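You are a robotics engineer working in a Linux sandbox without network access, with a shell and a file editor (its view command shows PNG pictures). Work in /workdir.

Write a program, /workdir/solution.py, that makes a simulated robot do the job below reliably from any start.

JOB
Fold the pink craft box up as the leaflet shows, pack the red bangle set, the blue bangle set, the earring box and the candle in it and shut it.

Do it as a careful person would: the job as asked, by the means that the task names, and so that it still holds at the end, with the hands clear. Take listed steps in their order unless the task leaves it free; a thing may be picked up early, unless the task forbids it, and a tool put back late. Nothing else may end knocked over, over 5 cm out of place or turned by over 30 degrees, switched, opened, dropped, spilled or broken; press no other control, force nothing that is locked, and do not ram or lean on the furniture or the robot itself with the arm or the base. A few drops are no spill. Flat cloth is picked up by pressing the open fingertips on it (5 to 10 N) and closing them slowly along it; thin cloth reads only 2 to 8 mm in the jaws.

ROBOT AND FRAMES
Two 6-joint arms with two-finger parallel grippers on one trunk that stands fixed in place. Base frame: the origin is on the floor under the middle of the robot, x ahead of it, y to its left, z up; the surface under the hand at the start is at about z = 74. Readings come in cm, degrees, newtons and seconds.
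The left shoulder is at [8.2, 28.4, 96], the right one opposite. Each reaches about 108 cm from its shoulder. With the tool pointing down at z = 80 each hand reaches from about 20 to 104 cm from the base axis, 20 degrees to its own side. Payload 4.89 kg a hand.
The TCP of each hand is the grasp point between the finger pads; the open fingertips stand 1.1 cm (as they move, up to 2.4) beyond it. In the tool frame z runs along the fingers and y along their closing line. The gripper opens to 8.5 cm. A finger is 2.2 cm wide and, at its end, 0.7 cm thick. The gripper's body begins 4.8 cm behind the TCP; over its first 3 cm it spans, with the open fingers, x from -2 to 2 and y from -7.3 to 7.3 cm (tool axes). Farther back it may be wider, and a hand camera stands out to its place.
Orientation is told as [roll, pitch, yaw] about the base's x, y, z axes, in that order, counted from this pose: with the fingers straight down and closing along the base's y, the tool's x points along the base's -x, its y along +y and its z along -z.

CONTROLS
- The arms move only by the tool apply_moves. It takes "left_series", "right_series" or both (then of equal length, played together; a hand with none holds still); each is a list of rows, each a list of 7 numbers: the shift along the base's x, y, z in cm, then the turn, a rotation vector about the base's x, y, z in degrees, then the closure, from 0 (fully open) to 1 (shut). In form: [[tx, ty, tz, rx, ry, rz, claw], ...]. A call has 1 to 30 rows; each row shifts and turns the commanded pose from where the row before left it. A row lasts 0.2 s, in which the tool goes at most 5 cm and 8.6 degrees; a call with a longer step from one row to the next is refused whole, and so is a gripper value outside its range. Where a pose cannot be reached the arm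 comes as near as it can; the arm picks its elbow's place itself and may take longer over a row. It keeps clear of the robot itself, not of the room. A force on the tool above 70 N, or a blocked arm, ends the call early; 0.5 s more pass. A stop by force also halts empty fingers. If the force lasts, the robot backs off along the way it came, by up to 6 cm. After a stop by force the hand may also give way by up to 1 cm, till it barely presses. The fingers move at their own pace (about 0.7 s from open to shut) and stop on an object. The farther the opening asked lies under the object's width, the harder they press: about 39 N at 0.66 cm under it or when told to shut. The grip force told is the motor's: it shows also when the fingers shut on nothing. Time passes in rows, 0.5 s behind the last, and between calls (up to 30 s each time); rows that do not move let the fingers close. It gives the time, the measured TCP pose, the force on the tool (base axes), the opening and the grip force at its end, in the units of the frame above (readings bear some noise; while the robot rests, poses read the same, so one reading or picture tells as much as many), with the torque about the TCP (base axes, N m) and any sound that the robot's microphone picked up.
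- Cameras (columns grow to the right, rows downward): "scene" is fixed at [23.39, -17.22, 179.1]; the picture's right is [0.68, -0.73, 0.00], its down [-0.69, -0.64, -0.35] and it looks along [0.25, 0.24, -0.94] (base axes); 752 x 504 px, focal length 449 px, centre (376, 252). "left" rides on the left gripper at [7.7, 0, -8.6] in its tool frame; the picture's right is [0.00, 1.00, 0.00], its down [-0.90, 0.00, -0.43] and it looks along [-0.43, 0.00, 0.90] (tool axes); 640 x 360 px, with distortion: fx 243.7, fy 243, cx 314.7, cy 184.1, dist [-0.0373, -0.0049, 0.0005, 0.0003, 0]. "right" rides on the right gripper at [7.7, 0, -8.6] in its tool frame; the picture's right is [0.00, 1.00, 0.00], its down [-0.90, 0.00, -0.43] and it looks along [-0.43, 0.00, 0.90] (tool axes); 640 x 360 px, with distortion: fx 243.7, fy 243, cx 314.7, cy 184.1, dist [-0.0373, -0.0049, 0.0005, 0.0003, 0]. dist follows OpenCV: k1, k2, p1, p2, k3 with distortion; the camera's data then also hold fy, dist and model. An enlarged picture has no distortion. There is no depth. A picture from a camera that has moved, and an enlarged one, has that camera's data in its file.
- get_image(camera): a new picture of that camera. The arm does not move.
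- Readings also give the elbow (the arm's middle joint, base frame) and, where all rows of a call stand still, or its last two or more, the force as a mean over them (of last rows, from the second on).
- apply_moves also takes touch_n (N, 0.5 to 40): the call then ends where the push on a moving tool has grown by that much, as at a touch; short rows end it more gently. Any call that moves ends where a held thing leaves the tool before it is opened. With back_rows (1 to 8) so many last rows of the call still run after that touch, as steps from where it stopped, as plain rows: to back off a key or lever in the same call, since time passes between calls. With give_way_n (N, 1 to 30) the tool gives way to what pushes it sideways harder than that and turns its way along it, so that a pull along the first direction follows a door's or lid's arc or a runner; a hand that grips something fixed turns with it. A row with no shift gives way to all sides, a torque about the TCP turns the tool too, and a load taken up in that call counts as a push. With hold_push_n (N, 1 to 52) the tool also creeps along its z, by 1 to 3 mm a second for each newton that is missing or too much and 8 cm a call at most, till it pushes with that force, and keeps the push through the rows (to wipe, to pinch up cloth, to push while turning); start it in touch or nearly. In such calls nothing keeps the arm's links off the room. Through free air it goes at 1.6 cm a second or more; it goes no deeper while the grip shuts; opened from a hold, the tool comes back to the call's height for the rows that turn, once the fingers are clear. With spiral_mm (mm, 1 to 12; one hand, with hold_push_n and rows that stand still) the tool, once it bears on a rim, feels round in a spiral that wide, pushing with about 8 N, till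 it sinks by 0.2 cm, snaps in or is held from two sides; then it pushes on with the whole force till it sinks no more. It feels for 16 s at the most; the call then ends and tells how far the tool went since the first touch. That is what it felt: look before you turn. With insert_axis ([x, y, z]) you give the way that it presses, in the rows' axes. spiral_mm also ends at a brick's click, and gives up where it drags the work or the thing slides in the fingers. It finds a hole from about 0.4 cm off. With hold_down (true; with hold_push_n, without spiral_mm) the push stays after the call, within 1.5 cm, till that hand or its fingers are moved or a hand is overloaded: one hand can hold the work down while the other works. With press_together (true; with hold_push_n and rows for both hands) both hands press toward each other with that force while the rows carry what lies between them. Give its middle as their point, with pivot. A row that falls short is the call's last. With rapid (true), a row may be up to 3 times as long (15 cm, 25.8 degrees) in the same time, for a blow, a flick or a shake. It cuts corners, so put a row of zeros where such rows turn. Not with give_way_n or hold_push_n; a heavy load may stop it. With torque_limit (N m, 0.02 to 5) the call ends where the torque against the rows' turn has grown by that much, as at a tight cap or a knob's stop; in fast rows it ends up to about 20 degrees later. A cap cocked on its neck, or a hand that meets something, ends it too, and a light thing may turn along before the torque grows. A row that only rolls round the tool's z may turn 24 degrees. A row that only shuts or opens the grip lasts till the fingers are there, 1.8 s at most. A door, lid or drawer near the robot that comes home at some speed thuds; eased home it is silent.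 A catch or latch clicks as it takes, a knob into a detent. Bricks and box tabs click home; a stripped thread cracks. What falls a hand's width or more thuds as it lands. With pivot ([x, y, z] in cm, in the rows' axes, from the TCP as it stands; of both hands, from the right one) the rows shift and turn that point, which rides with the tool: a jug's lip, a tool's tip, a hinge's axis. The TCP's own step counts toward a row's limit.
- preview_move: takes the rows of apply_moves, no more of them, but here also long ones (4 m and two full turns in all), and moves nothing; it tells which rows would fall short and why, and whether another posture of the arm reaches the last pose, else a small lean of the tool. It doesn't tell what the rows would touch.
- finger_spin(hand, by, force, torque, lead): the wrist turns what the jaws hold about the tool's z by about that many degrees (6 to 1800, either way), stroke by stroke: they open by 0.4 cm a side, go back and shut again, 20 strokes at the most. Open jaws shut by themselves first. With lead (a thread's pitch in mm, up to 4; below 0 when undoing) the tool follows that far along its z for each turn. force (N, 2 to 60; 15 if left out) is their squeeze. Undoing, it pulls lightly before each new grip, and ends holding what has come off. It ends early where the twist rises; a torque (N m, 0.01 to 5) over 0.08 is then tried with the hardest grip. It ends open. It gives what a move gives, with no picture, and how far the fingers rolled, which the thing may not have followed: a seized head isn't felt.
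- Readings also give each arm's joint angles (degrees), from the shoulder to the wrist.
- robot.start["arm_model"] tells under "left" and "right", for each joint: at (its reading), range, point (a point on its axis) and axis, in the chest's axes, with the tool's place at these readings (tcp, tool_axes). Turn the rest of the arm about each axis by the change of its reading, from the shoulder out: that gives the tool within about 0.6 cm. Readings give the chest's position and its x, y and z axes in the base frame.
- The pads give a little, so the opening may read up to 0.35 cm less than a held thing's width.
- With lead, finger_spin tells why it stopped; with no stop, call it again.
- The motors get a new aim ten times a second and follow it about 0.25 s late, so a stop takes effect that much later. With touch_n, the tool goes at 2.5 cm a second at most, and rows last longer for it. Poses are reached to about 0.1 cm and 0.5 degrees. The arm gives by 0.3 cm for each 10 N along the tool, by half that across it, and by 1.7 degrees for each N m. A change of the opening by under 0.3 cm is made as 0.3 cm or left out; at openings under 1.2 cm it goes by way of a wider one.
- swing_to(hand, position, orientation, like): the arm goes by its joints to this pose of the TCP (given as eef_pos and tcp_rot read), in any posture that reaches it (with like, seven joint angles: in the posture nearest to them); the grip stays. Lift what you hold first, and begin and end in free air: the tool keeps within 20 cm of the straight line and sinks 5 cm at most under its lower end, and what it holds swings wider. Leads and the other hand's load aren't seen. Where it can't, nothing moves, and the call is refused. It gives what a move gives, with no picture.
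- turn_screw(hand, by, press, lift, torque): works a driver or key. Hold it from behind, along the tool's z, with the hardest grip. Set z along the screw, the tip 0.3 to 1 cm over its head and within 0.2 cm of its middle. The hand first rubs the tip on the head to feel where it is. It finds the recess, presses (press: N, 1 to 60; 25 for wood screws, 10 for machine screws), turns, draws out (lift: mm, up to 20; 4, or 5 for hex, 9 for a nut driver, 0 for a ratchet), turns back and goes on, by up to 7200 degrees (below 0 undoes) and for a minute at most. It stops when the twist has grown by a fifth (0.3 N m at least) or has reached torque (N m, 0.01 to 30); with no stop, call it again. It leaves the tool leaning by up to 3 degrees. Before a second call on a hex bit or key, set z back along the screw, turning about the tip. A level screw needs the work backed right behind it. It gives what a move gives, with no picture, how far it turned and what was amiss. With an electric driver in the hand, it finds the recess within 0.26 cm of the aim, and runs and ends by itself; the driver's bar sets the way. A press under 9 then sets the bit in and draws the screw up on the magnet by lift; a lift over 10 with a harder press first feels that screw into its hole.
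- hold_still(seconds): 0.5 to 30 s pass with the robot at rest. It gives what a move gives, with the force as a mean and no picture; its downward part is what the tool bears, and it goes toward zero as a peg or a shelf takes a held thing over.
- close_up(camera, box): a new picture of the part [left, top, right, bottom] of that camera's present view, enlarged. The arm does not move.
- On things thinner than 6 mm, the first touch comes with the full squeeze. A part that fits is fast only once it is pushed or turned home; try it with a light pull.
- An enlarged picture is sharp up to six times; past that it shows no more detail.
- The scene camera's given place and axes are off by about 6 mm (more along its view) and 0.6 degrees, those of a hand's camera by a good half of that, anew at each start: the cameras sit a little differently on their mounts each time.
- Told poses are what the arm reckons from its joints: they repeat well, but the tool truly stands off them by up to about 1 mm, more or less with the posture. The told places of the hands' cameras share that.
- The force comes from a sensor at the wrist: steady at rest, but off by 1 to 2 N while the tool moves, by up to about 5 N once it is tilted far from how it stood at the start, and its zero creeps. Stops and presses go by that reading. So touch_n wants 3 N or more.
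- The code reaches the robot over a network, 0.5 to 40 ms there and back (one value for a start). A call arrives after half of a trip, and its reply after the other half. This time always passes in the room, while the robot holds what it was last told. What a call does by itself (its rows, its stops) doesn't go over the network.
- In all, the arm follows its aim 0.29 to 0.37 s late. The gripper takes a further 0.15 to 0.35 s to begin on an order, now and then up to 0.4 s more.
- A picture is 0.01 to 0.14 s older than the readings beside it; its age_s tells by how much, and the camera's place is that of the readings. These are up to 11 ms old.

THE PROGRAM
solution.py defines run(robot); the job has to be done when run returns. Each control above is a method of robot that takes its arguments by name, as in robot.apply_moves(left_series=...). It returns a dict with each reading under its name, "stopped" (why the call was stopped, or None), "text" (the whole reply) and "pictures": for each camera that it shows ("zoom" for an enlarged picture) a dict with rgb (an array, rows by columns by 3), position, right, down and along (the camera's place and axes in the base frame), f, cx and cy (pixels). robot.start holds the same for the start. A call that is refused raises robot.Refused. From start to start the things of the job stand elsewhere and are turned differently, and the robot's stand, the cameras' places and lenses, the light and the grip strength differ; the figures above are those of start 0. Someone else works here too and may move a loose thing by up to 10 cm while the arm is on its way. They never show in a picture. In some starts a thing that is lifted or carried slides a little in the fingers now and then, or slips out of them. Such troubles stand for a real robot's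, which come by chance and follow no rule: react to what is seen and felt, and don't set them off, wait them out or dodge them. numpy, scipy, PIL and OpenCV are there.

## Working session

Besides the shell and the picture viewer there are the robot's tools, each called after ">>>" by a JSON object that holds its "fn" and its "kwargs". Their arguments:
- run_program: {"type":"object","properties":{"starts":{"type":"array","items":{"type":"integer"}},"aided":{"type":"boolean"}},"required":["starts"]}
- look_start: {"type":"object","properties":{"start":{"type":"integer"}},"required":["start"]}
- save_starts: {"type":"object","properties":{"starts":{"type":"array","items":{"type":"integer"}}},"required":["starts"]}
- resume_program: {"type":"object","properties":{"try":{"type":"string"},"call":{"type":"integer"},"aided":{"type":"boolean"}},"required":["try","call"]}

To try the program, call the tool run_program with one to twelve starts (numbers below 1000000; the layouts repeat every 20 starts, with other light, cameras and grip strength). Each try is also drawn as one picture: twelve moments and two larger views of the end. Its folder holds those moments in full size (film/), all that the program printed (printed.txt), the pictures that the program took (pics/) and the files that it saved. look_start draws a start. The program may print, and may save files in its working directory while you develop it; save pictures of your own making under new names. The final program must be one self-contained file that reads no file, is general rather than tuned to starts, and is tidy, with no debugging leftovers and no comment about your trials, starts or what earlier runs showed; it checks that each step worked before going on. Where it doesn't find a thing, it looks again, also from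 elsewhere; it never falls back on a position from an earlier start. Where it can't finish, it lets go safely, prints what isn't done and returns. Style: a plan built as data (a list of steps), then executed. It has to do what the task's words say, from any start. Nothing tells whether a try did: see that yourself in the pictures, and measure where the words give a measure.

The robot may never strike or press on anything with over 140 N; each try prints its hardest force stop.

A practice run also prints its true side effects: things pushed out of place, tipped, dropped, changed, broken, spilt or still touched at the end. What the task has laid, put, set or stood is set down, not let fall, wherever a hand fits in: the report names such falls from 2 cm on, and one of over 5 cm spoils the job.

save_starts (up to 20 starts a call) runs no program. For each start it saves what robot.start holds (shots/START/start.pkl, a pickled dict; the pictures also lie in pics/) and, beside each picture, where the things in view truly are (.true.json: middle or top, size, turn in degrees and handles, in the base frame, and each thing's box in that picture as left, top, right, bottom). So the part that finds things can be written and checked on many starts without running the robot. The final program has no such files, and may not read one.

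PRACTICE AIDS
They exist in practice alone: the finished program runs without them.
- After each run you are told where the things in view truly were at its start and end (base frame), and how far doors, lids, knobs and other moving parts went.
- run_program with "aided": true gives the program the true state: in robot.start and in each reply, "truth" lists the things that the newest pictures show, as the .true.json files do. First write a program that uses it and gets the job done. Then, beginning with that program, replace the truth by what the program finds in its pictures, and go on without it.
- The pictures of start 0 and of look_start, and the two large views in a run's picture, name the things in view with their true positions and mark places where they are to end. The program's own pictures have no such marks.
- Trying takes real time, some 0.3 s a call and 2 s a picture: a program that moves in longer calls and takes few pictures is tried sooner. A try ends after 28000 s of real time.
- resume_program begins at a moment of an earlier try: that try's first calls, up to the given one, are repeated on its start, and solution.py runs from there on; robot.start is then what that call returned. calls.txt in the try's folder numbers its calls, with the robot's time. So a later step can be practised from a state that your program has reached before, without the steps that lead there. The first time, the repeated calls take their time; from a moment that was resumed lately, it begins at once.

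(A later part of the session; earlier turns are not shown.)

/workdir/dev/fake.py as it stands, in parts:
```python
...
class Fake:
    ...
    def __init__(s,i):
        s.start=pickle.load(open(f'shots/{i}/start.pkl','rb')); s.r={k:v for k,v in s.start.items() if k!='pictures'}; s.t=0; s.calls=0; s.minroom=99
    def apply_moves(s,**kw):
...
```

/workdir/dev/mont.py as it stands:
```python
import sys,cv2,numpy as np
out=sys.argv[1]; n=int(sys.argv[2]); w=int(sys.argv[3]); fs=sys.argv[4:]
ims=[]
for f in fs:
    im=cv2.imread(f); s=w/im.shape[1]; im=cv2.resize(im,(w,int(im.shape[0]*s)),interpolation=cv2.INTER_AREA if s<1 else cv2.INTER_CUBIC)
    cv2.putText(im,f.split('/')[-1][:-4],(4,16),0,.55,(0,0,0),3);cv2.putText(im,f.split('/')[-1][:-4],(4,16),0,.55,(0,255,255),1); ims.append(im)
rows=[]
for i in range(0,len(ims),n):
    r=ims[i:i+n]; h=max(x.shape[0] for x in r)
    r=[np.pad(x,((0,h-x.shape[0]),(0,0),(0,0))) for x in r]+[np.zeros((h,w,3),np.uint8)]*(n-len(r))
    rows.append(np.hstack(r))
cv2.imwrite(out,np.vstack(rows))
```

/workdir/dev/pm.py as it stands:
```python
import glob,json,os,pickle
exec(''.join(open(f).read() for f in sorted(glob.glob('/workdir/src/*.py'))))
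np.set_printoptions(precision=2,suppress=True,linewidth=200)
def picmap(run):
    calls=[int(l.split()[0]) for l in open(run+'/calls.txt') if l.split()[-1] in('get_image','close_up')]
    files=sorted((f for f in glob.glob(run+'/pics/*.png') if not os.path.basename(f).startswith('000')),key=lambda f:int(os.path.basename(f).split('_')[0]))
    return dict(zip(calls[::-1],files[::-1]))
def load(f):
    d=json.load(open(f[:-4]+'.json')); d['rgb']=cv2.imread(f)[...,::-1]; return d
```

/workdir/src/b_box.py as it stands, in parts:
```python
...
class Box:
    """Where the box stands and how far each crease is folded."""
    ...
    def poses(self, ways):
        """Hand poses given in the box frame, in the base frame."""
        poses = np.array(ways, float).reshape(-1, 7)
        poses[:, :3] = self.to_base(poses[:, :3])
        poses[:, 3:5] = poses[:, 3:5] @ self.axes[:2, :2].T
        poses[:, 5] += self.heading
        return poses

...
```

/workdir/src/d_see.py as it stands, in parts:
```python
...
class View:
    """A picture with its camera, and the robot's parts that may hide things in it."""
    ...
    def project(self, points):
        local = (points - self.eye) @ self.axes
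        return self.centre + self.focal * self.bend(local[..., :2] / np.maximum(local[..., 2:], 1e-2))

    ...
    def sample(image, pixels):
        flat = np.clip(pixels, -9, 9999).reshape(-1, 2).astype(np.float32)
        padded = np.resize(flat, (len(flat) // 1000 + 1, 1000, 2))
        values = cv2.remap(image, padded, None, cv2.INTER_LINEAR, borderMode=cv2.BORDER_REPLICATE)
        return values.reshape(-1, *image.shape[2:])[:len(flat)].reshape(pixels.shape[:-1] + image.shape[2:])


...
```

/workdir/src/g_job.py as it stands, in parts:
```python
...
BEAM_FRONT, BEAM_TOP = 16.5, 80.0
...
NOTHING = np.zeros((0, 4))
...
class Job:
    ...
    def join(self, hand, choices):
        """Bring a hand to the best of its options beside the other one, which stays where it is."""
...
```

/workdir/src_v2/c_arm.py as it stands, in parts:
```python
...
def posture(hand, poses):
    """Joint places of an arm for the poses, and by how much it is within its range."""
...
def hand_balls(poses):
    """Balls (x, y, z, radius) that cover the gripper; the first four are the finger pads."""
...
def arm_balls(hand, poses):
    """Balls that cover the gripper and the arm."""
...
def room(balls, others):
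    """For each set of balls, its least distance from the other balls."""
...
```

View /tmp/a.png

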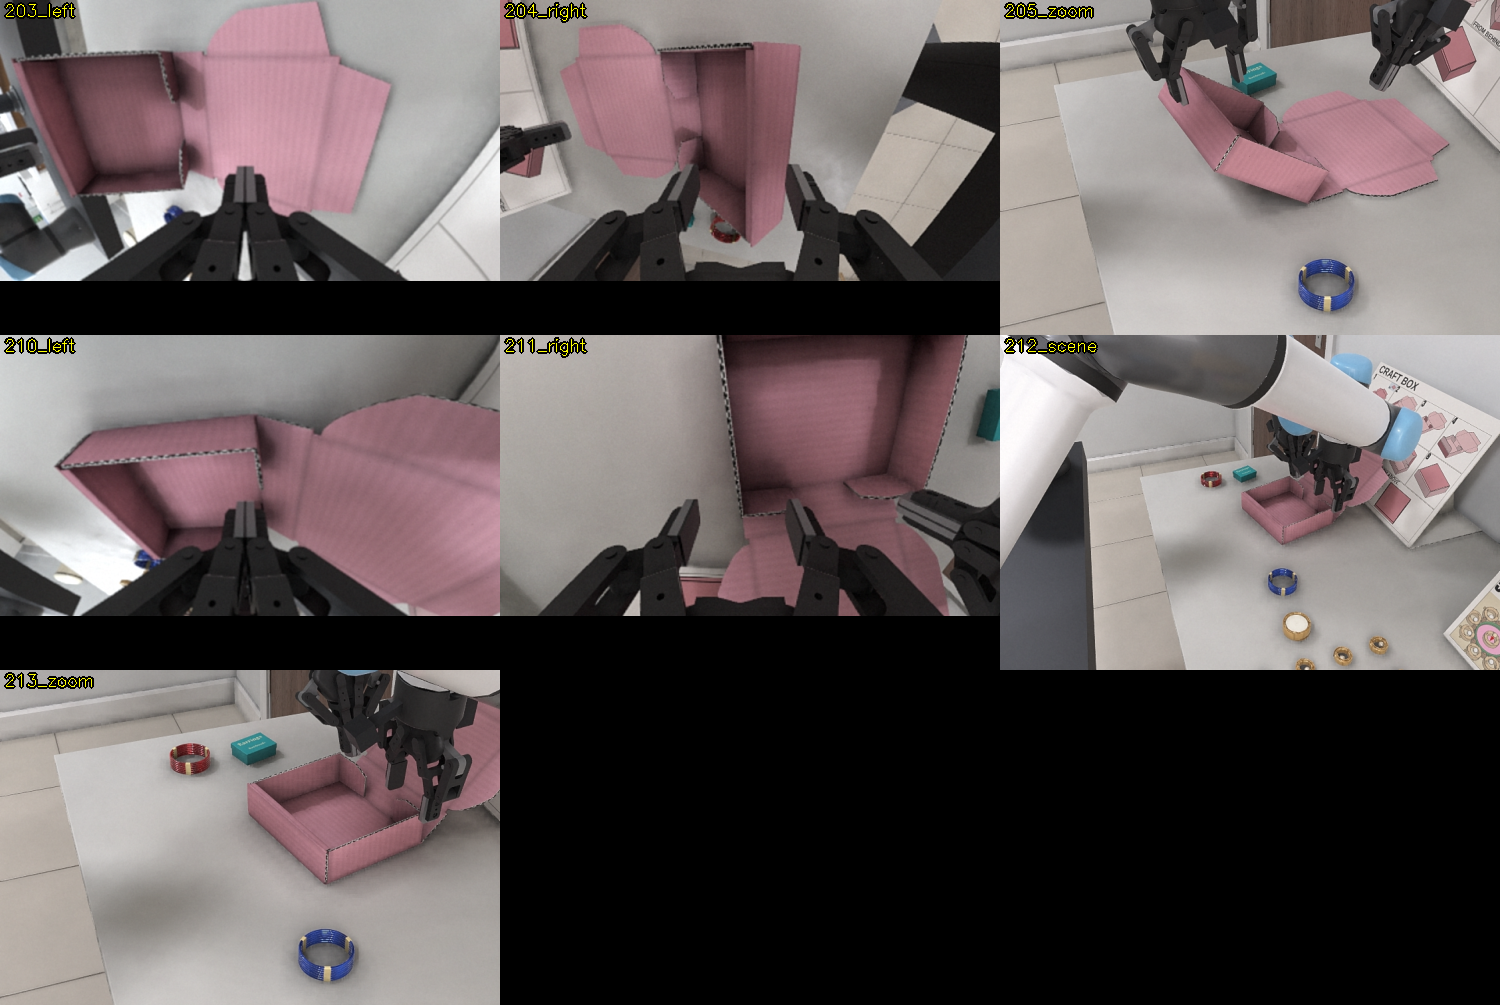

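```bash
cd /workdir && cat > /tmp/t.py <<'E'
exec(open('dev/pm.py').read())
b=Box(34.05,9.14,-25.81,74)
for z in (9.6,7,6.06,4.2):
    p=b.poses([(-9.75,0,z,-20,0,0,8.52)]); P=posture('left',p); B=hand_balls(p)[0]
    beam=np.hypot(np.maximum(B[:,0]-BEAM_FRONT,0),np.maximum(B[:,2]-BEAM_TOP,0))-B[:,3]
    print(z,p,'spare',P['spare'],'beam',beam.min(),beam.argmin(),B[beam.argmin()],'end',P['end'],'wrist',P['wrist'],'knee',P['knee'])
b=Box(46.19,10.14,8.08,74)
L=b.poses([(22.31,0.05,2.34,30,0,-90,0)])
for z in (13,15.13,17,19):
    R=b.poses([(-1.41,0,z,-9.4,0,90,6)]); print(z,room(arm_balls('right',R),arm_balls('left',L)))
E
python /tmp/t.py; grep -n "short\|out of reach" runs/048_start38/calls.txt | head -3; sed -n '/STEP 6/,/STEP 7/p' runs/048_start23/log.txt | cut -c1-200 | head -70
```

```text
9.6 [[ 25.27  13.39  83.6  -18.     8.71 -25.81   8.52]] spare [2.08] beam 6.625189934578277 1 [23.34  9.2  83.37  1.  ] end [[ 18.01  33.36 102.97]] wrist [[ 17.82  16.99 106.34]] knee [[ 10.18  22.49 102.97]]
7 [[ 25.27  13.39  81.   -18.     8.71 -25.81   8.52]] spare [1.18] beam 4.3164839842742335 16 [15.38 18.17 87.22  2.9 ] end [[ 18.01  33.36 100.37]] wrist [[ 17.82  16.99 103.74]] knee [[ 10.18  22.49 100.37]]
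6.06 [[ 25.27  13.39  80.06 -18.     8.71 -25.81   8.52]] spare [0.93] beam 3.3764839842742362 16 [15.38 18.17 86.28  2.9 ] end [[18.01 33.36 99.43]] wrist [[ 17.82  16.99 102.8 ]] knee [[10.18 22.49 99.43]]
4.2 [[ 25.27  13.39  78.2  -18.     8.71 -25.81   8.52]] spare [0.56] beam 1.5164839842742368 16 [15.38 18.17 84.42  2.9 ] end [[18.01 33.36 97.57]] wrist [[ 17.82  16.99 100.94]] knee [[10.18 22.49 97.57]]
13 [2.3]
15.13 [1.33]
17 [0.73]
19 [0.41]
[108 190s] STEP 6 raise the front wall real 367
[108 190s]  plan l [-14.6    0.     8.58  -4.5    0.   -90.     6.  ] r [  5.95   0.     8.75  38.     0.   180.     0.  ] 3.0s
[109 198s]    mv l 14 [-14.64  -0.02   8.47] F [ 0.25 -0.14 -0.3 ] w 6.04 0.2
[110 203s]    mv r 26 [ 6.08 -0.12  8.81] F [ 0.03  1.04 -1.2 ] w 0.0 28.5
[113 203s]  look [] [ 41.02   6.18 -15.02] err [-0.08 -0.09 -0.33] ls=73/73 lfe=84/84 lbe=89/88 rs=75/73 rfe=83/83 rbe=91/88
[114 206s]    mv r 6 [5.88 0.   3.26] F [-0.54  2.03 -0.8 ] w 0.0 28.5
[115 207s]    mv r 6 [5.93 0.03 2.75] F [-7.18 -4.1  33.9 ] w 0.0 29.2
[116 209s]    mv l 4 [-14.66  -0.04   2.73] F [ 0.17 -0.26  0.5 ] w 6.04 0.0
[117 211s]    mv l 8 [-14.62  -0.06   1.86] F [ 0.53  0.35 -0.3 ] w 6.04 0.4
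[118 214s]    mv l 5 [-14.06  -0.03   1.76] F [-21.56  -1.44   4.4 ] w 6.36 10.8
[119 218s]    mv l 20 [-11.36   0.04   7.22] F [ 0.39 -0.31 -0.9 ] w 6.04 0.0
[120 223s]    mv l 20 [-12.15   0.02   5.02] F [ 0.79 -0.62 -0.4 ] w 1.63 0.1
[121 224s]    mv l 3 [-12.16   0.03   5.  ] F [ 0.15 -0.17  0.1 ] w 0.0 27.4
[121 224s] TROUBLE the inner wall is not between the fingers
[122 226s]    mv l 3 [-12.16   0.03  11.37] F [ 0.1  -0.39 -0.8 ] w 0.0 27.8
[123 227s]    mv r 4 [6.18 0.   9.68] F [-0.5   1.11 -1.8 ] w 0.0 29.0
[126 227s]  look ['fw'] [ 41.04   6.19 -15.03] err [-0.02 -0.01 -0.32] floor=1 fw=-2/0 ls=74/73 lfe=84/84 lbe=87/88 rs=76/73 rfe=83/83 rbe=92/88
[128 227s]  gift red bangle set 0 [-13.36  19.94] 0.81 err [-0.89  1.31] z 74.9 tilt 0  [127, 128]
[128 227s]  gift blue bangle set 0 [  9.18 -21.31] 0.65 err [-0.02 -0.17] z 74.9 tilt 0  [127, 128]
[128 227s]  gift earring box 0 None 0.01  [127, 128]
[128 227s]  gift earring box 0.3 None 0.01  [127, 128]
[128 227s]  gift candle 0 [ -2.06 -23.87] 0.91 err [0.16 0.06] z 74.9 tilt 0  [127, 128]
[128 227s] STEP 6 raise the front wall real 421
[128 227s]  plan l [-14.6    0.     8.58  -4.5    0.   -90.     6.  ] r [  5.95   0.     8.75  38.     0.   180.     0.  ] 3.5s
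[129 234s]    mv l 2 [-14.58   0.06   8.58] F [0.58 0.16 0.2 ] w 6.0 0.0
[130 235s]    mv r 2 [5.95 0.02 8.75] F [-1.06  0.85 -1.  ] w 0.0 28.3
[133 235s]  look [] [ 41.09   6.2  -15.09] err [-0.06 -0.03 -0.26] fw=-1/0 ls=73/73 lfe=84/84 lbe=88/88 rs=76/73 rfe=83/83 rbe=91/88
[134 237s]    mv r 6 [ 5.98 -0.06  3.25] F [-0.27  1.38 -1.5 ] w 0.0 28.6
[135 239s]    mv r 6 [ 6.03 -0.04  2.74] F [-7.23 -3.92 33.8 ] w 0.0 29.2
[136 240s]    mv l 4 [-14.66  -0.11   2.73] F [0.37 0.93 0.5 ] w 6.0 0.0
[137 242s]    mv l 8 [-14.64  -0.14   1.88] F [ 0.1  -0.39 -0.2 ] w 6.04 0.3
[138 245s]    mv l 5 [-14.1   -0.02   1.8 ] F [-22.61  -4.13   3.5 ] w 6.36 12.2
[139 249s]    mv l 20 [-11.4    0.04   7.32] F [ 0.57  0.57 -0.8 ] w 6.04 0.1
[140 254s]    mv l 20 [-12.1    0.02   5.08] F [-0.03  0.1  -0.3 ] w 1.63 0.1
[141 256s]    mv l 3 [-12.1    0.06   5.05] F [ 0.32 -0.02 -0.6 ] w 0.0 27.7
[141 256s] TROUBLE the inner wall is not between the fingers
[142 257s]    mv l 3 [-12.24   0.07  11.4 ] F [ 0.29  0.08 -0.6 ] w 0.0 27.8
[143 259s]    mv r 4 [ 6.31 -0.08  9.71] F [-0.44  1.64 -2.1 ] w 0.0 28.8
[146 259s]  look ['fw'] [ 41.16   6.22 -14.96] err [-0.03 -0.03 -0.34] fw=-1/0 ls=74/73 lfe=84/84 lbe=88/88 rs=75/73 rfe=83/83 rbe=90/88
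[148 259s]  gift red bangle set 0 [-13.41  19.86] 0.78 err [-0.87  1.27] z 74.9 tilt 0  [147, 148]
[148 259s]  gift blue bangle set 0 [  9.06 -21.42] 0.66 err [-0.02 -0.21] z 74.9 tilt 0  [147, 148]
[148 259s]  gift earring box 0 None 0.01  [147, 148]
[148 259s]  gift earring box 0.3 None 0.01  [147, 148]
[148 259s]  gift candle 0 [ -2.12 -23.88] 0.91 err [0.24 0.1 ] z 74.9 tilt 0  [147, 148]
[148 259s] STEP 6 raise the front wall real 470
[148 259s]  plan l [-14.6    0.     8.58  -4.5    0.   -90.     6.  ] r [  5.95   0.     8.75  38.     0.   180.     0.  ] 2.4s
[149 264s]    mv l 2 [-14.46   0.01   8.55] F [ 0.44 -0.09  0.1 ] w 6.04 0.1
[150 265s]    mv r 2 [5.92 0.09 8.75] F [-0.66  1.69 -1.7 ] w 0.0 28.6
[153 265s]  look [] [ 41.2    6.22 -14.99] err [-0.07 -0.04 -0.31] fw=-1/0 ls=73/73 lfe=84/84 lbe=89/88 rs=76/73 rfe=83/83 rbe=91/88
[154 267s]    mv r 6 [ 5.98 -0.07  3.21] F [ 0.15  1.39 -1.4 ] w 0.0 29.0
[155 269s]    mv r 6 [ 6.04 -0.05  2.75] F [-6.35 -3.36 33.6 ] w 0.0 28.6
[156 271s]    mv l 4 [-14.76  -0.02   2.7 ] F [0.58 0.16 0.3 ] w 6.04 0.1
[157 273s]    mv l 8 [-14.73  -0.05   1.84] F [-0.98 -0.57  0.4 ] w 6.04 0.0
[158 275s]    mv l 5 [-14.2   -0.01   1.72] F [-28.19  -1.03   5.4 ] w 6.48 16.9
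[159 280s]    mv l 20 [-11.29   0.07   7.25] F [ 0.51  0.03 -1.  ] w 6.0 0.1
[160 284s]    mv l 20 [-12.    -0.03   5.1 ] F [0.46 0.23 0.  ] w 1.56 0.1
[161 286s]    mv l 3 [-12.06  -0.06   5.02] F [ 0.56 -0.16  0.3 ] w 0.0 31.6
[161 286s] TROUBLE the inner wall is not between the fingers
[162 287s]    mv l 3 [-12.09  -0.    11.46] F [ 0.03 -0.1   0.1 ] w 0.0 31.5
[163 289s]    mv r 4 [ 6.39 -0.04  9.69] F [-0.49  1.84 -1.7 ] w 0.0 28.2
[166 289s]  look ['fw'] [ 41.27   6.24 -15.  ] err [-0.06 -0.06 -0.11] fw=-1/-0 ls=73/73 lfe=84/84 lbe=88/88 rs=75/73 rfe=83/83 rbe=91/88
[168 289s]  gift red bangle set 0 [-13.57  19.84] 0.78 err [-0.9   1.32] z 74.9 tilt 0  [167, 168]
[168 289s]  gift blue bangle set 0 [  8.96 -21.43] 0.63 err [-0.02 -0.18] z 74.9 tilt 0  [167, 168]
[168 289s]  gift earring box 0 None 0.01  [167, 168]
[168 289s]  gift earring box 0.3 None 0.01  [167, 168]
[168 289s]  gift candle 0 [ -2.23 -23.97] 0.91 err [0.21 0.07] z 74.9 tilt 0  [167, 168]
[168 289s] STEP 6 raise the front wall real 519
[168 289s]  plan l [-14.6    0.     8.58  -4.5    0.   -90.     6.  ] r [  5.95   0.     8.75  38.     0.   180.     0.  ] 2.3s
[169 294s]    mv l 2 [-14.51   0.     8.56] F [-0.12 -0.34  0.2 ] w 5.96 0.1
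[170 295s]    mv r 2 [ 5.99 -0.    8.72] F [-0.97  1.29 -1.2 ] w 0.0 28.6
```

```bash
cd /workdir && sed -n '/STEP 6/,/STEP 7/p' runs/048_start23/log.txt | cut -c1-200 | sed -n '71,86p'; for s in 25 28 31 32 33 34 35 36 37 38 39; do echo == $s; sed -n '/STEP 6/,/STEP 7/p' runs/048_start$s/log.txt | grep -v "w 0.0" | grep -A4 "mv . [678] .-14" | cut -c1-100 | grep -v " [47]\.[0-9 ]*\] F" | tail -3; done
```

```text
[173 295s]  look [] [ 41.27   6.22 -14.9 ] err [-0.06 -0.04 -0.21] fw=-1/-0 ls=73/73 lfe=84/84 lbe=88/88 rs=76/73 rfe=83/83 rbe=92/88
[174 297s]    mv r 6 [5.97 0.03 3.22] F [-0.75  1.25 -1.4 ] w 0.0 28.7
[175 299s]    mv r 6 [6.   0.02 2.73] F [-5.68 -1.61 33.1 ] w 0.0 28.8
[176 300s]    mv l 4 [-14.73  -0.02   2.69] F [0.07 0.12 0.4 ] w 5.96 0.0
[177 302s]    mv l 8 [-14.74  -0.03   1.91] F [-0.01  0.41 -0.1 ] w 5.96 0.1
[178 304s]    mv l 5 [-13.65  -0.01   2.01] F [-13.35  -0.76   8.7 ] w 6.19 8.6
[179 309s]    mv l 20 [-11.31   0.02   7.26] F [ 0.56 -0.16 -0.4 ] w 5.96 0.0
[180 313s]    mv l 20 [-12.11   0.02   5.07] F [-1.73  1.82  0.5 ] w 1.63 1.2
[181 315s]    mv l 3 [-12.26  -0.01   5.03] F [-2.94  0.15  1.9 ] w 0.32 33.5
[182 320s]    mv l 22 [-9.83  0.01  8.87] F [ 1.49 -3.64 -2.5 ] w 0.32 33.7
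[183 322s]    mv l 3 [-9.86 -0.    8.89] F [ 0.53 -0.06  0.  ] w 3.79 0.4
[184 323s]    mv l 3 [-9.88  0.03 13.88] F [ 0.15 -0.58 -0.1 ] w 3.79 0.0
[185 325s]    mv r 4 [ 5.8  -0.06 10.  ] F [-0.43  1.23 -1.8 ] w 0.0 28.4
[188 325s]  look ['fw'] [ 41.51   6.26 -15.15] err [-0.02 -0.05 -0.2 ] fw=40/42 wt=9/3 iw=28/32 ls=73/72 lfe=84/84 lbe=88/88 rs=75/73 rfe=83/83 rbe=91/88
[188 325s] STEP 7 roll the inner wall over and lock its tabs real 580
== 25
[107 208s]    mv r 5 [-13.61  -0.05   2.08] F [-9.92  0.    1.1 ] w 6.16 4.5
[108 210s]    mv r 2 [-13.48  -0.03   2.04] F [-12.55  -0.44   2.5 ] w 6.2 6.8
[110 219s]    mv r 20 [-12.09  -0.05   5.05] F [-2.79  0.17  0.6 ] w 1.6 0.7
== 28
[107 204s]    mv r 5 [-13.58   0.     2.1 ] F [-8.75 -0.37  0.2 ] w 6.24 4.2
[108 206s]    mv r 2 [-13.52  -0.03   2.05] F [-10.37  -0.55   0.6 ] w 6.29 5.8
[109 207s]    mv r 2 [-13.36  -0.05   2.05] F [-11.25  -0.29   0.7 ] w 6.32 6.1
== 31
[107 205s]    mv r 5 [-13.55  -0.07   1.98] F [-8.76  0.2   2.6 ] w 6.14 4.7
[108 206s]    mv r 2 [-13.45  -0.06   1.95] F [-11.38  -0.43   1.9 ] w 6.25 5.9
[110 215s]    mv r 20 [-12.16  -0.08   5.07] F [-2.7  -0.58  0.8 ] w 1.66 1.2
== 32
[106 199s]    mv r 5 [-13.59  -0.05   2.14] F [-8.21 -0.42  1.8 ] w 6.15 4.5
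[107 200s]    mv r 2 [-13.48  -0.03   2.12] F [-11.01  -0.28   2.3 ] w 6.15 5.7
[109 209s]    mv r 20 [-12.1   -0.03   5.04] F [-2.46  1.3   1.7 ] w 1.64 0.9
== 33
[107 205s]    mv l 5 [-13.56  -0.01   2.05] F [-9.46 -0.02  2.1 ] w 6.19 5.1
[108 206s]    mv l 2 [-13.44  -0.03   2.04] F [-12.05   0.28   1.5 ] w 6.24 5.8
[110 216s]    mv l 20 [-12.1   -0.04   5.09] F [-2.2   0.41  0.2 ] w 1.61 1.3
== 34
[105 198s]    mv l 5 [-13.61  -0.03   2.06] F [-9.2   0.35  2.5 ] w 6.16 5.2
[106 199s]    mv l 2 [-13.5    0.     2.01] F [-11.25   0.48   2.  ] w 6.2 6.6
[108 208s]    mv l 20 [-12.08  -0.02   5.05] F [-1.88 -1.02  0.8 ] w 1.6 1.4
== 35
[106 201s]    mv r 5 [-13.61  -0.04   2.07] F [-10.52  -0.48   0.9 ] w 6.19 5.4
[107 202s]    mv r 2 [-13.55  -0.07   2.08] F [-11.32  -0.66   1.1 ] w 6.19 4.8
[109 211s]    mv r 20 [-12.1   -0.01   5.08] F [-2.2  -0.03  0.9 ] w 1.63 1.5
== 36
[106 208s]    mv l 5 [-13.61   0.01   2.05] F [-9.65  0.34  1.1 ] w 6.17 4.8
[107 209s]    mv l 2 [-13.55   0.     2.03] F [-11.13   0.3    2.1 ] w 6.19 5.6
[109 218s]    mv l 20 [-12.06  -0.01   5.06] F [-2.01  0.69  0.6 ] w 1.63 0.8
== 37
[117 210s]    mv l 5 [-13.63  -0.03   2.05] F [-8.33  1.15  1.9 ] w 6.16 4.7
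[118 211s]    mv l 2 [-13.53  -0.04   2.01] F [-12.23   1.29   2.9 ] w 6.2 6.6
[120 220s]    mv l 20 [-12.06  -0.04   5.  ] F [-1.88  1.32  1.3 ] w 1.68 1.0
== 38
[118 209s]    mv l 5 [-13.61  -0.03   2.08] F [-9.72 -0.21  1.4 ] w 6.21 5.5
[119 210s]    mv l 2 [-13.51  -0.01   2.05] F [-12.33  -0.17   2.3 ] w 6.29 6.5
[121 220s]    mv l 20 [-12.06  -0.02   5.12] F [-2.24  0.97  0.4 ] w 1.59 1.4
== 39
[106 203s]    mv r 5 [-13.62  -0.03   2.09] F [-8.68  0.41  1.4 ] w 6.12 5.2
[107 204s]    mv r 2 [-13.57  -0.06   2.09] F [-10.43   0.7    2.  ] w 6.16 6.6
[109 213s]    mv r 20 [-12.19  -0.04   5.09] F [-1.82 -1.01  1.2 ] w 1.65 1.5
```

```bash
cd /workdir && cat > /tmp/t.py <<'E'
exec(open('dev/pm.py').read())
pm=picmap('runs/048_start23'); fs=[pm[c] for c in sorted(pm) if 110<c<114 or 123<c<127]; print(fs)
os.system('python dev/mont.py /tmp/a.png 3 520 '+' '.join(fs))
E
python /tmp/t.py
```

```text
['runs/048_start23/pics/138_left.png', 'runs/048_start23/pics/139_right.png', 'runs/048_start23/pics/140_zoom.png', 'runs/048_start23/pics/152_left.png', 'runs/048_start23/pics/153_right.png', 'runs/048_start23/pics/154_zoom.png']
```

View /tmp/a.png

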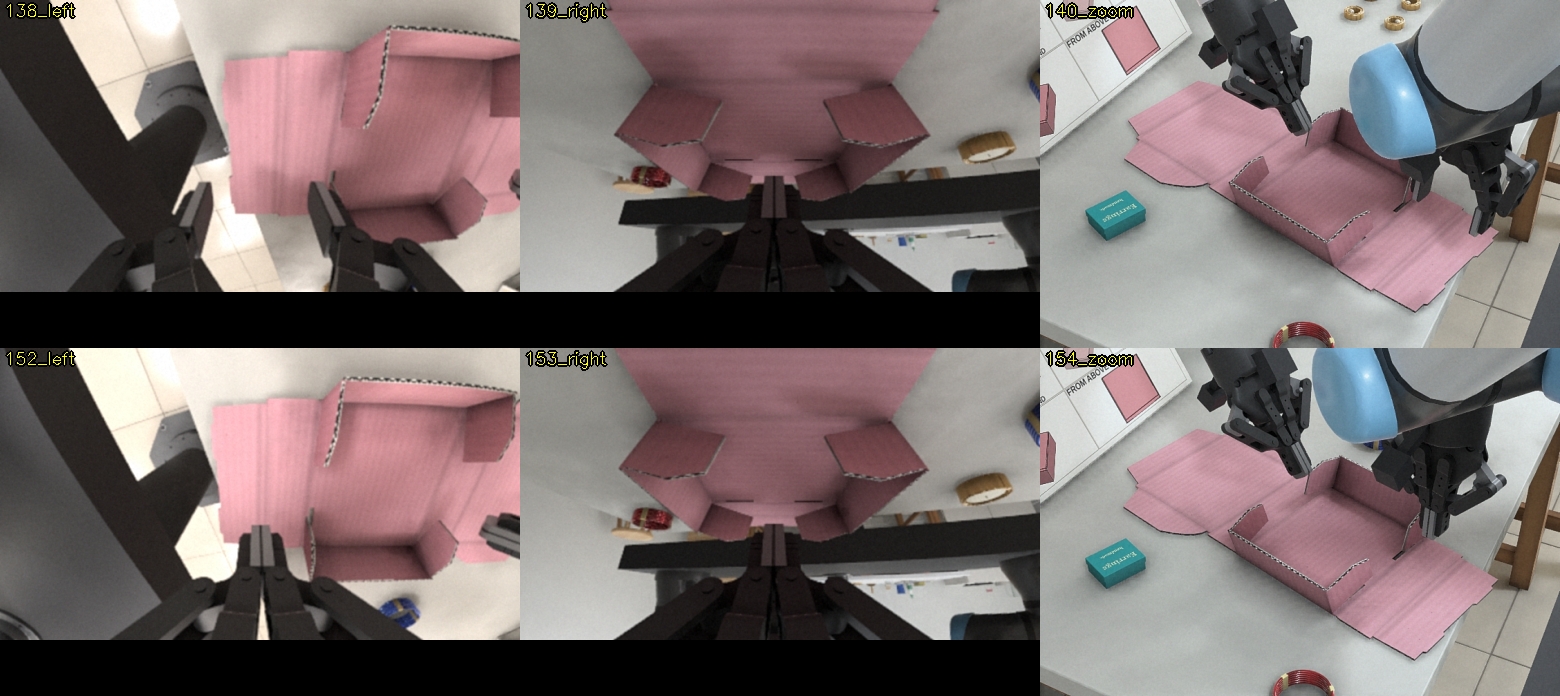

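```bash
cd /workdir && cat > /tmp/t.py <<'E'
exec(open('dev/pm.py').read())
ims=[]
for i in range(20):
    s=pickle.load(open(f'shots/{i}/start.pkl','rb')); v=View('scene',s['pictures']['scene'],np.zeros(6),NOTHING)
    xs=np.arange(10,45,.1); ys=np.arange(-30,45,.2)
    P=np.stack(np.broadcast_arrays(xs[:,None],ys[None],74.),-1); im=v.sample(v.rgb,v.project(P)).astype(np.uint8)[::-1,::-1].copy()
    for x in (20,25,30): im[int((45-x)*10),::6]=(0,255,0)
    im=cv2.resize(im,(300,250)); cv2.putText(im,str(i),(5,20),0,.7,(255,0,0),2); ims.append(im)
cv2.imwrite('/tmp/a.png',np.vstack([np.hstack(ims[k:k+5]) for k in range(0,20,5)])[...,::-1])
E
python /tmp/t.py
```

```text
(no output)
```

View /tmp/a.png

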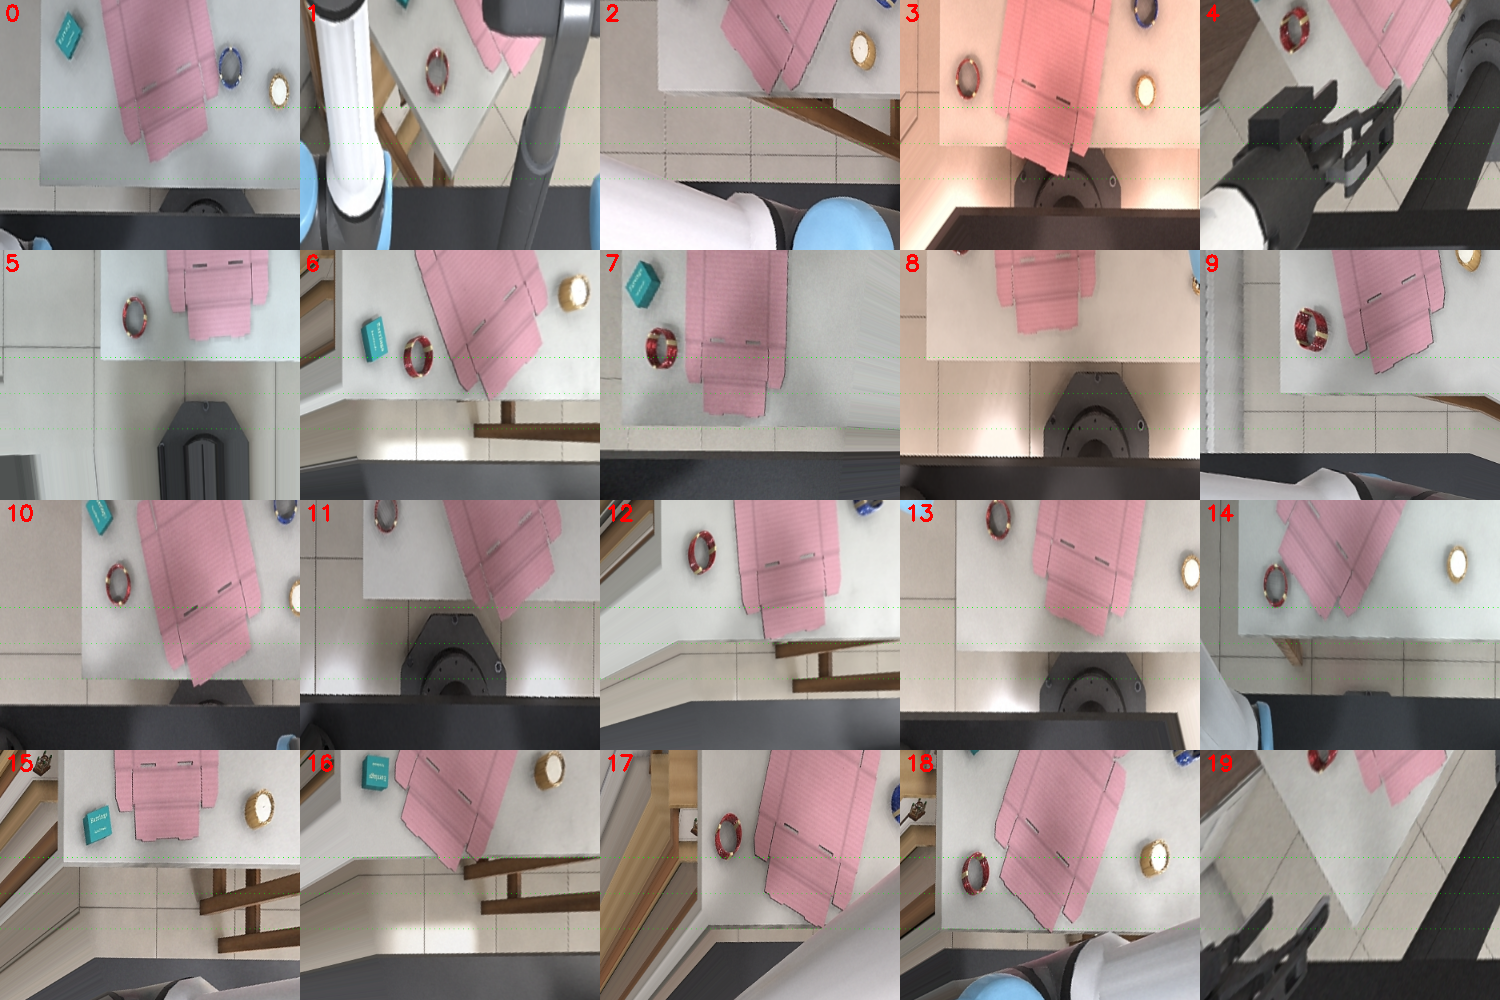

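```bash
cd /workdir && sed -n '/STEP 7/,/STEP 8/p' runs/048_start33/log.txt | grep -v " gift " | cut -c1-170 | head -44; for s in 23 25 28 31 32 34 35 36 37 38 39; do sed -n '/STEP 7/,/STEP 8/p' runs/048_start$s/log.txt | grep " mv " | grep -v "w 8\.[45]" | sed -n '3,8p' | awk -v s=$s '{gsub(/.*mv . [0-9]+ /,""); printf "%s | ", $0} END{print s}' | sed 's/  */ /g' | cut -c1-330; done
```

```text
[118 228s] STEP 7 roll the inner wall over and lock its tabs real 441
[118 228s]  plan l [-16.63   3.28  12.16 -15.    10.   -90.     5.2 ] r [  7.05   0.    10.54   8.     0.   180.     8.52] 0.1s
[119 230s]    mv l 4 [-16.6    3.26  12.27] F [-0.65 -1.01 -0.3 ] w 5.21 0.0
[120 234s]    mv r 14 [ 7.13 -0.   10.6 ] F [0.18 0.47 0.1 ] w 8.52 0.1
[123 234s]  look [] [ 45.64  -3.92 -15.76] err [-0.03 -0.06 -0.08] fw=44/41 wt=8/30 iw=25/5 ls=73/73 lfe=84/83 lbe=87/87 rs=68/70 rfe=78 rbe=87/88
[124 236s]    mv r 6 [7.07 0.01 5.91] F [0.14 0.25 4.5 ] w 8.57 0.8
[125 238s]    mv r 6 [7.08 0.04 4.56] F [ 1.35 -0.35  5.6 ] w 8.76 0.2
[126 240s]    mv r 6 [7.13 0.12 4.19] F [ 0.01 -1.87 17.3 ] w 8.76 0.0
[127 241s]    mv l 4 [-16.66   3.25   7.54] F [-0.88 -0.56 -0.2 ] w 5.21 0.0
[128 244s]    mv l 11 [-7.78  3.17  6.88] F [-3.62 -0.81 -0.1 ] w 5.21 0.0
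[129 247s]    mv l 8 [-6.29  3.33  5.98] F [-1.35 -0.38  6.2 ] w 3.89 1.4
[130 249s] STOP stopped in row 10 (left hand): the held thing left the tool; the commanded pose is now the measured one
[130 249s]    mv l 10 [-6.    3.44  4.49] F [ 0.91 -0.26  0.3 ] w 2.4 4.7
[131 251s]    mv l 2 [-6.01  3.45  4.48] F [4.53 0.14 5.1 ] w 2.4 4.7
[132 253s]    mv l 7 [-6.41  3.43  4.59] F [ 6.69 -1.23  2.4 ] w 2.33 20.9
[133 255s]    mv l 7 [-6.81  3.42  4.6 ] F [ 1.03 -0.33  6.2 ] w 1.8 24.7
[133 255s] TROUBLE the inner wall does not come down
[134 257s]    mv l 3 [-6.82  3.41  4.69] F [ 0.63 -0.76  1.5 ] w 2.88 0.6
[135 258s]    mv l 3 [-6.94  3.44 10.88] F [-0.55 -0.26 -0.9 ] w 2.83 0.0
[136 260s]    mv r 3 [7.01 0.02 9.22] F [ 0.19  0.78 -0.3 ] w 8.52 0.1
[139 260s]  look ['fw'] [ 45.25  -3.94 -15.48] err [-0.05  0.   -0.07] fw=56/52 wt=28/55 iw=59/37 ls=74/74 lfe=99/83 lbe=79/79 rs=72/74 rfe=77/83 rbe=81/81
[141 260s] STEP 7 roll the inner wall over and lock its tabs real 497
[141 260s]  plan l [-15.37   3.28  12.16 -15.    10.   -90.     5.2 ] r [  7.05   0.    10.54   8.     0.   180.     8.52] 0.1s
[142 262s]    mv l 4 [-15.35   3.3   12.2 ] F [-0.73 -0.72 -0.6 ] w 5.21 0.0
[143 264s]    mv r 2 [ 7.08  0.01 10.53] F [0.38 0.52 0.  ] w 8.52 0.0
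[146 264s]  look [] [ 45.19  -3.91 -15.36] err [ 0.   -0.01 -0.13] fw=52/52 wt=31/55 iw=61/37 ls=74/74 lfe=99/83 lbe=79/79 rs=73/74 rfe=77 rbe=81/81
[147 266s]    mv r 6 [ 7.12 -0.02  5.9 ] F [0.57 0.57 4.8 ] w 8.57 0.5
[148 268s]    mv r 6 [ 7.07 -0.01  4.62] F [1.39 0.59 5.2 ] w 8.83 0.0
[149 270s]    mv r 6 [7.2  0.02 4.3 ] F [ 1.32 -1.4  17.4 ] w 8.81 0.1
[150 271s]    mv l 4 [-15.45   3.24   6.95] F [-0.86 -0.65 -0.3 ] w 5.21 0.0
[151 274s]    mv l 10 [-7.79  3.19  6.87] F [-2.29 -0.73 -0.7 ] w 5.21 0.1
[152 276s]    mv l 8 [-6.33  3.32  5.7 ] F [-1.66 -0.77  0.6 ] w 3.79 0.6
[153 279s]    mv l 10 [-6.19  3.39  4.45] F [-0.99 -2.45  3.4 ] w 2.4 2.4
[154 281s]    mv l 7 [-6.59  3.42  4.52] F [ 0.3  -0.33  2.6 ] w 1.2 15.3
[155 284s]    mv l 7 [-6.79  3.42  4.46] F [-0.39 -0.83  0.8 ] w 0.96 14.4
[156 286s]    mv r 4 [ 7.   -0.02 11.11] F [0.67 0.6  0.2 ] w 8.52 0.2
[157 289s]    mv r 14 [-6.68 -6.71 10.23] F [0.97 0.99 1.  ] w 0.0 18.7
[158 291s]    mv r 3 [-6.55 -6.7   8.03] F [0.39 0.83 1.8 ] w 0.0 18.3
[159 293s] TEXT heard: click, click
[159 293s]    mv r 6 [-6.46 -6.73  7.21] F [-2.07 -1.92 39.6 ] w 0.0 15.1
[160 294s]    mv l 3 [-6.86  3.43  4.33] F [-0.51 -0.04 -0.1 ] w 1.49 0.0
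[161 296s]    mv r 2 [-6.6  -6.8   8.56] F [0.45 0.64 1.1 ] w 0.0 17.7
[162 297s]    mv r 2 [-6.59 -6.83 12.54] F [0.66 1.01 0.7 ] w 0.0 17.6
[163 298s]    mv l 3 [-6.81  3.45  4.31] F [-0.81 -0.43 -0.1 ] w 2.47 0.1
[ 7.39 -0.01 4.56] F [ 1.1 -0.22 5.8 ] w 8.71 0.6 | [ 7.5 -0.05 4.04] F [ 1.37 -0.46 14.6 ] w 8.8 0.5 | [-16.74 -3.29 7.62] F [-0.1 -0.03 1.1 ] w 5.24 0.0 | [-7.74 -3.13 6.96] F [-1.29 0.17 2.4 ] w 5.24 0.0 | [-6.2 -3.28 6.67] F [-0.21 -1.51 22. ] w 3.92 5.4 | [-5.39 -3.37 6.35] F [11.67 -9.78 48.7 ] w 2.68 22.1 | 23
[ 7.24 -0.1 4.21] F [-0.11 -0.09 17.1 ] w 8.8 0.1 | [-16.81 -3.24 7.59] F [0.17 1.09 1.2 ] w 5.2 0.0 | [-7.82 -3.16 6.91] F [-2.6 1.76 4.2 ] w 5.24 0.9 | [-6.3 -3.34 5.86] F [-0.13 1.11 4.3 ] w 3.8 0.7 | [-6.18 -3.36 4.39] F [5.91 1.64 0.3 ] w 2.32 3.1 | [-6.59 -3.38 4.6 ] F [3.18 1.21 3.8 ] w 1.32 31.4 | 25
[7.32 0.02 4.49] F [-0.59 -1.16 6.1 ] w 8.8 0.1 | [ 7.52 -0.01 4.17] F [-0.08 -1. 18.4 ] w 8.83 0.1 | [-16.76 -3.22 7.58] F [ 0.48 -0.24 0.5 ] w 5.21 0.0 | [-7.84 -3.2 6.84] F [-1.73 -0.37 1.6 ] w 5.21 0.1 | [-6.39 -3.33 5.94] F [ 0.76 -0.56 6.2 ] w 3.81 1.5 | [-6.32 -3.46 4.33] F [1.3 1.3 2.2] w 2.32 2.4 | 28
[ 7.09 -0.1 4.23] F [ 0.52 2.44 16.9 ] w 8.81 0.1 | [-16.72 -3.33 7.59] F [-1.37 0.4 -0.8 ] w 5.14 0.1 | [-7.84 -3.28 6.98] F [-2.72 0.44 -0.1 ] w 5.22 0.1 | [-6.37 -3.41 5.96] F [-1.65 0.1 6. ] w 3.77 0.6 | [-6.21 -3.5 4.45] F [ 2.45 -1.78 1.4 ] w 2.29 2.0 | [-6.66 -3.49 4.54] F [ 0.47 -0.82 2.5 ] w 1.15 16.7 | 31
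[ 7.15 -0.17 4.2 ] F [-0.23 -0.27 17.5 ] w 8.71 0.1 | [-16.81 -3.27 7.52] F [ 1.16 -0.44 -0.1 ] w 5.25 0.0 | [-7.85 -3.17 6.89] F [-0.41 -0.96 2.3 ] w 5.27 0.3 | [-6.38 -3.31 5.86] F [0.32 0.16 3.9 ] w 3.8 0.9 | [-6.14 -3.38 4.4 ] F [5.61 1.45 2.2 ] w 2.25 3.7 | [-6.7 -3.38 4.59] F [0.87 1.41 5.4 ] w 1.41 32.4 | 32
[7.18 0.06 4.37] F [ 0.63 -0.78 6.5 ] w 8.72 0.0 | [7.26 0.18 4.2 ] F [-0.09 -2.27 17.1 ] w 8.72 0.1 | [-16.8 -3.3 7.56] F [ 0.8 -0.51 -0.4 ] w 5.19 0.1 | [-7.78 -3.21 6.96] F [-0.87 -0.19 1. ] w 5.24 0.1 | [-6.36 -3.34 5.88] F [1.48 0.56 3.8 ] w 3.77 1.1 | [-6.19 -3.41 4.38] F [ 4.29 -1.15 1.8 ] w 2.2 2.0 | 34
[ 7.12 -0. 4.49] F [0.12 0.7 5.7 ] w 8.8 0.7 | [7.25 0.03 4.24] F [-0.63 -0.88 17.6 ] w 8.8 0.2 | [-16.79 3.17 7.58] F [-0.3 0.01 1.1 ] w 5.21 0.1 | [-7.9 3.17 6.89] F [-3.23 -1. 2.8 ] w 5.24 0.5 | [-6.4 3.3 5.82] F [-0.32 -0.49 2.9 ] w 3.84 0.8 | [-6.22 3.41 4.36] F [ 1.98 -0.66 0.8 ] w 2.21 3.8 | 35
[7.11 0.24 4.15] F [-0.71 -0.98 15.9 ] w 8.76 0.1 | [-16.94 3.23 7.48] F [ 0.39 -0.7 0.6 ] w 5.11 0.1 | [-7.83 3.17 6.93] F [-1.61 -1.83 2.5 ] w 5.16 0.2 | [-6.33 3.32 5.81] F [ 0.94 -0.04 3.6 ] w 3.84 0.8 | [-6.21 3.36 4.35] F [ 4.53 -0.08 0.7 ] w 2.21 2.3 | [-6.66 3.35 4.58] F [2.06 1.63 3.7 ] w 1.32 28.2 | 36
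[7.16 0.12 4.1 ] F [ 0.91 0.13 18.1 ] w 8.8 0.5 | [-16.75 3.23 7.52] F [1.6 1.45 0.2 ] w 5.2 0.0 | [-7.72 3.23 6.91] F [-0.54 2.04 0.6 ] w 5.2 0.0 | [-6.27 3.34 5.77] F [1.35 1.25 3.4 ] w 3.76 1.4 | [-6.12 3.46 4.38] F [0.53 0.3 3.7 ] w 2.41 4.0 | [-6.49 3.44 4.5 ] F [ 2.22 -0.24 4.1 ] w 1.68 22.0 | 37
[ 7.35 -0.01 5.85] F [0.48 0.17 5.3 ] w 8.61 0.6 | [ 7.38 -0.05 4.61] F [ 0.48 -0.41 5.1 ] w 8.76 0.0 | [ 7.48 -0. 4.2 ] F [-0.05 0.67 16.9 ] w 8.79 0.1 | [-16.68 -3.2 7.49] F [-0.15 -1.49 0.4 ] w 5.19 0.1 | [-7.84 -3.16 6.84] F [-1.52 -1.74 2.6 ] w 5.25 0.1 | [-6.38 -3.38 5.74] F [-0.37 -0.93 3.6 ] w 3.8 0.8 | 38
[ 7.21 -0.13 4.07] F [-0.35 -0.72 17. ] w 8.79 0.4 | [-16.9 -3.19 7.55] F [ 1.8 -0.42 -0.6 ] w 5.28 0.0 | [-7.83 -3.16 7. ] F [ 0.38 -1.07 0.6 ] w 5.32 0.0 | [-6.37 -3.33 5.87] F [0.31 0.18 3.2 ] w 3.81 0.8 | [-6.1 -3.36 4.51] F [ 2.74 -0.53 -0.6 ] w 2.31 2.4 | [-6.16 -3.39 4.43] F [4.62 1.56 4.2 ] w 2.24 2.4 | 39
```

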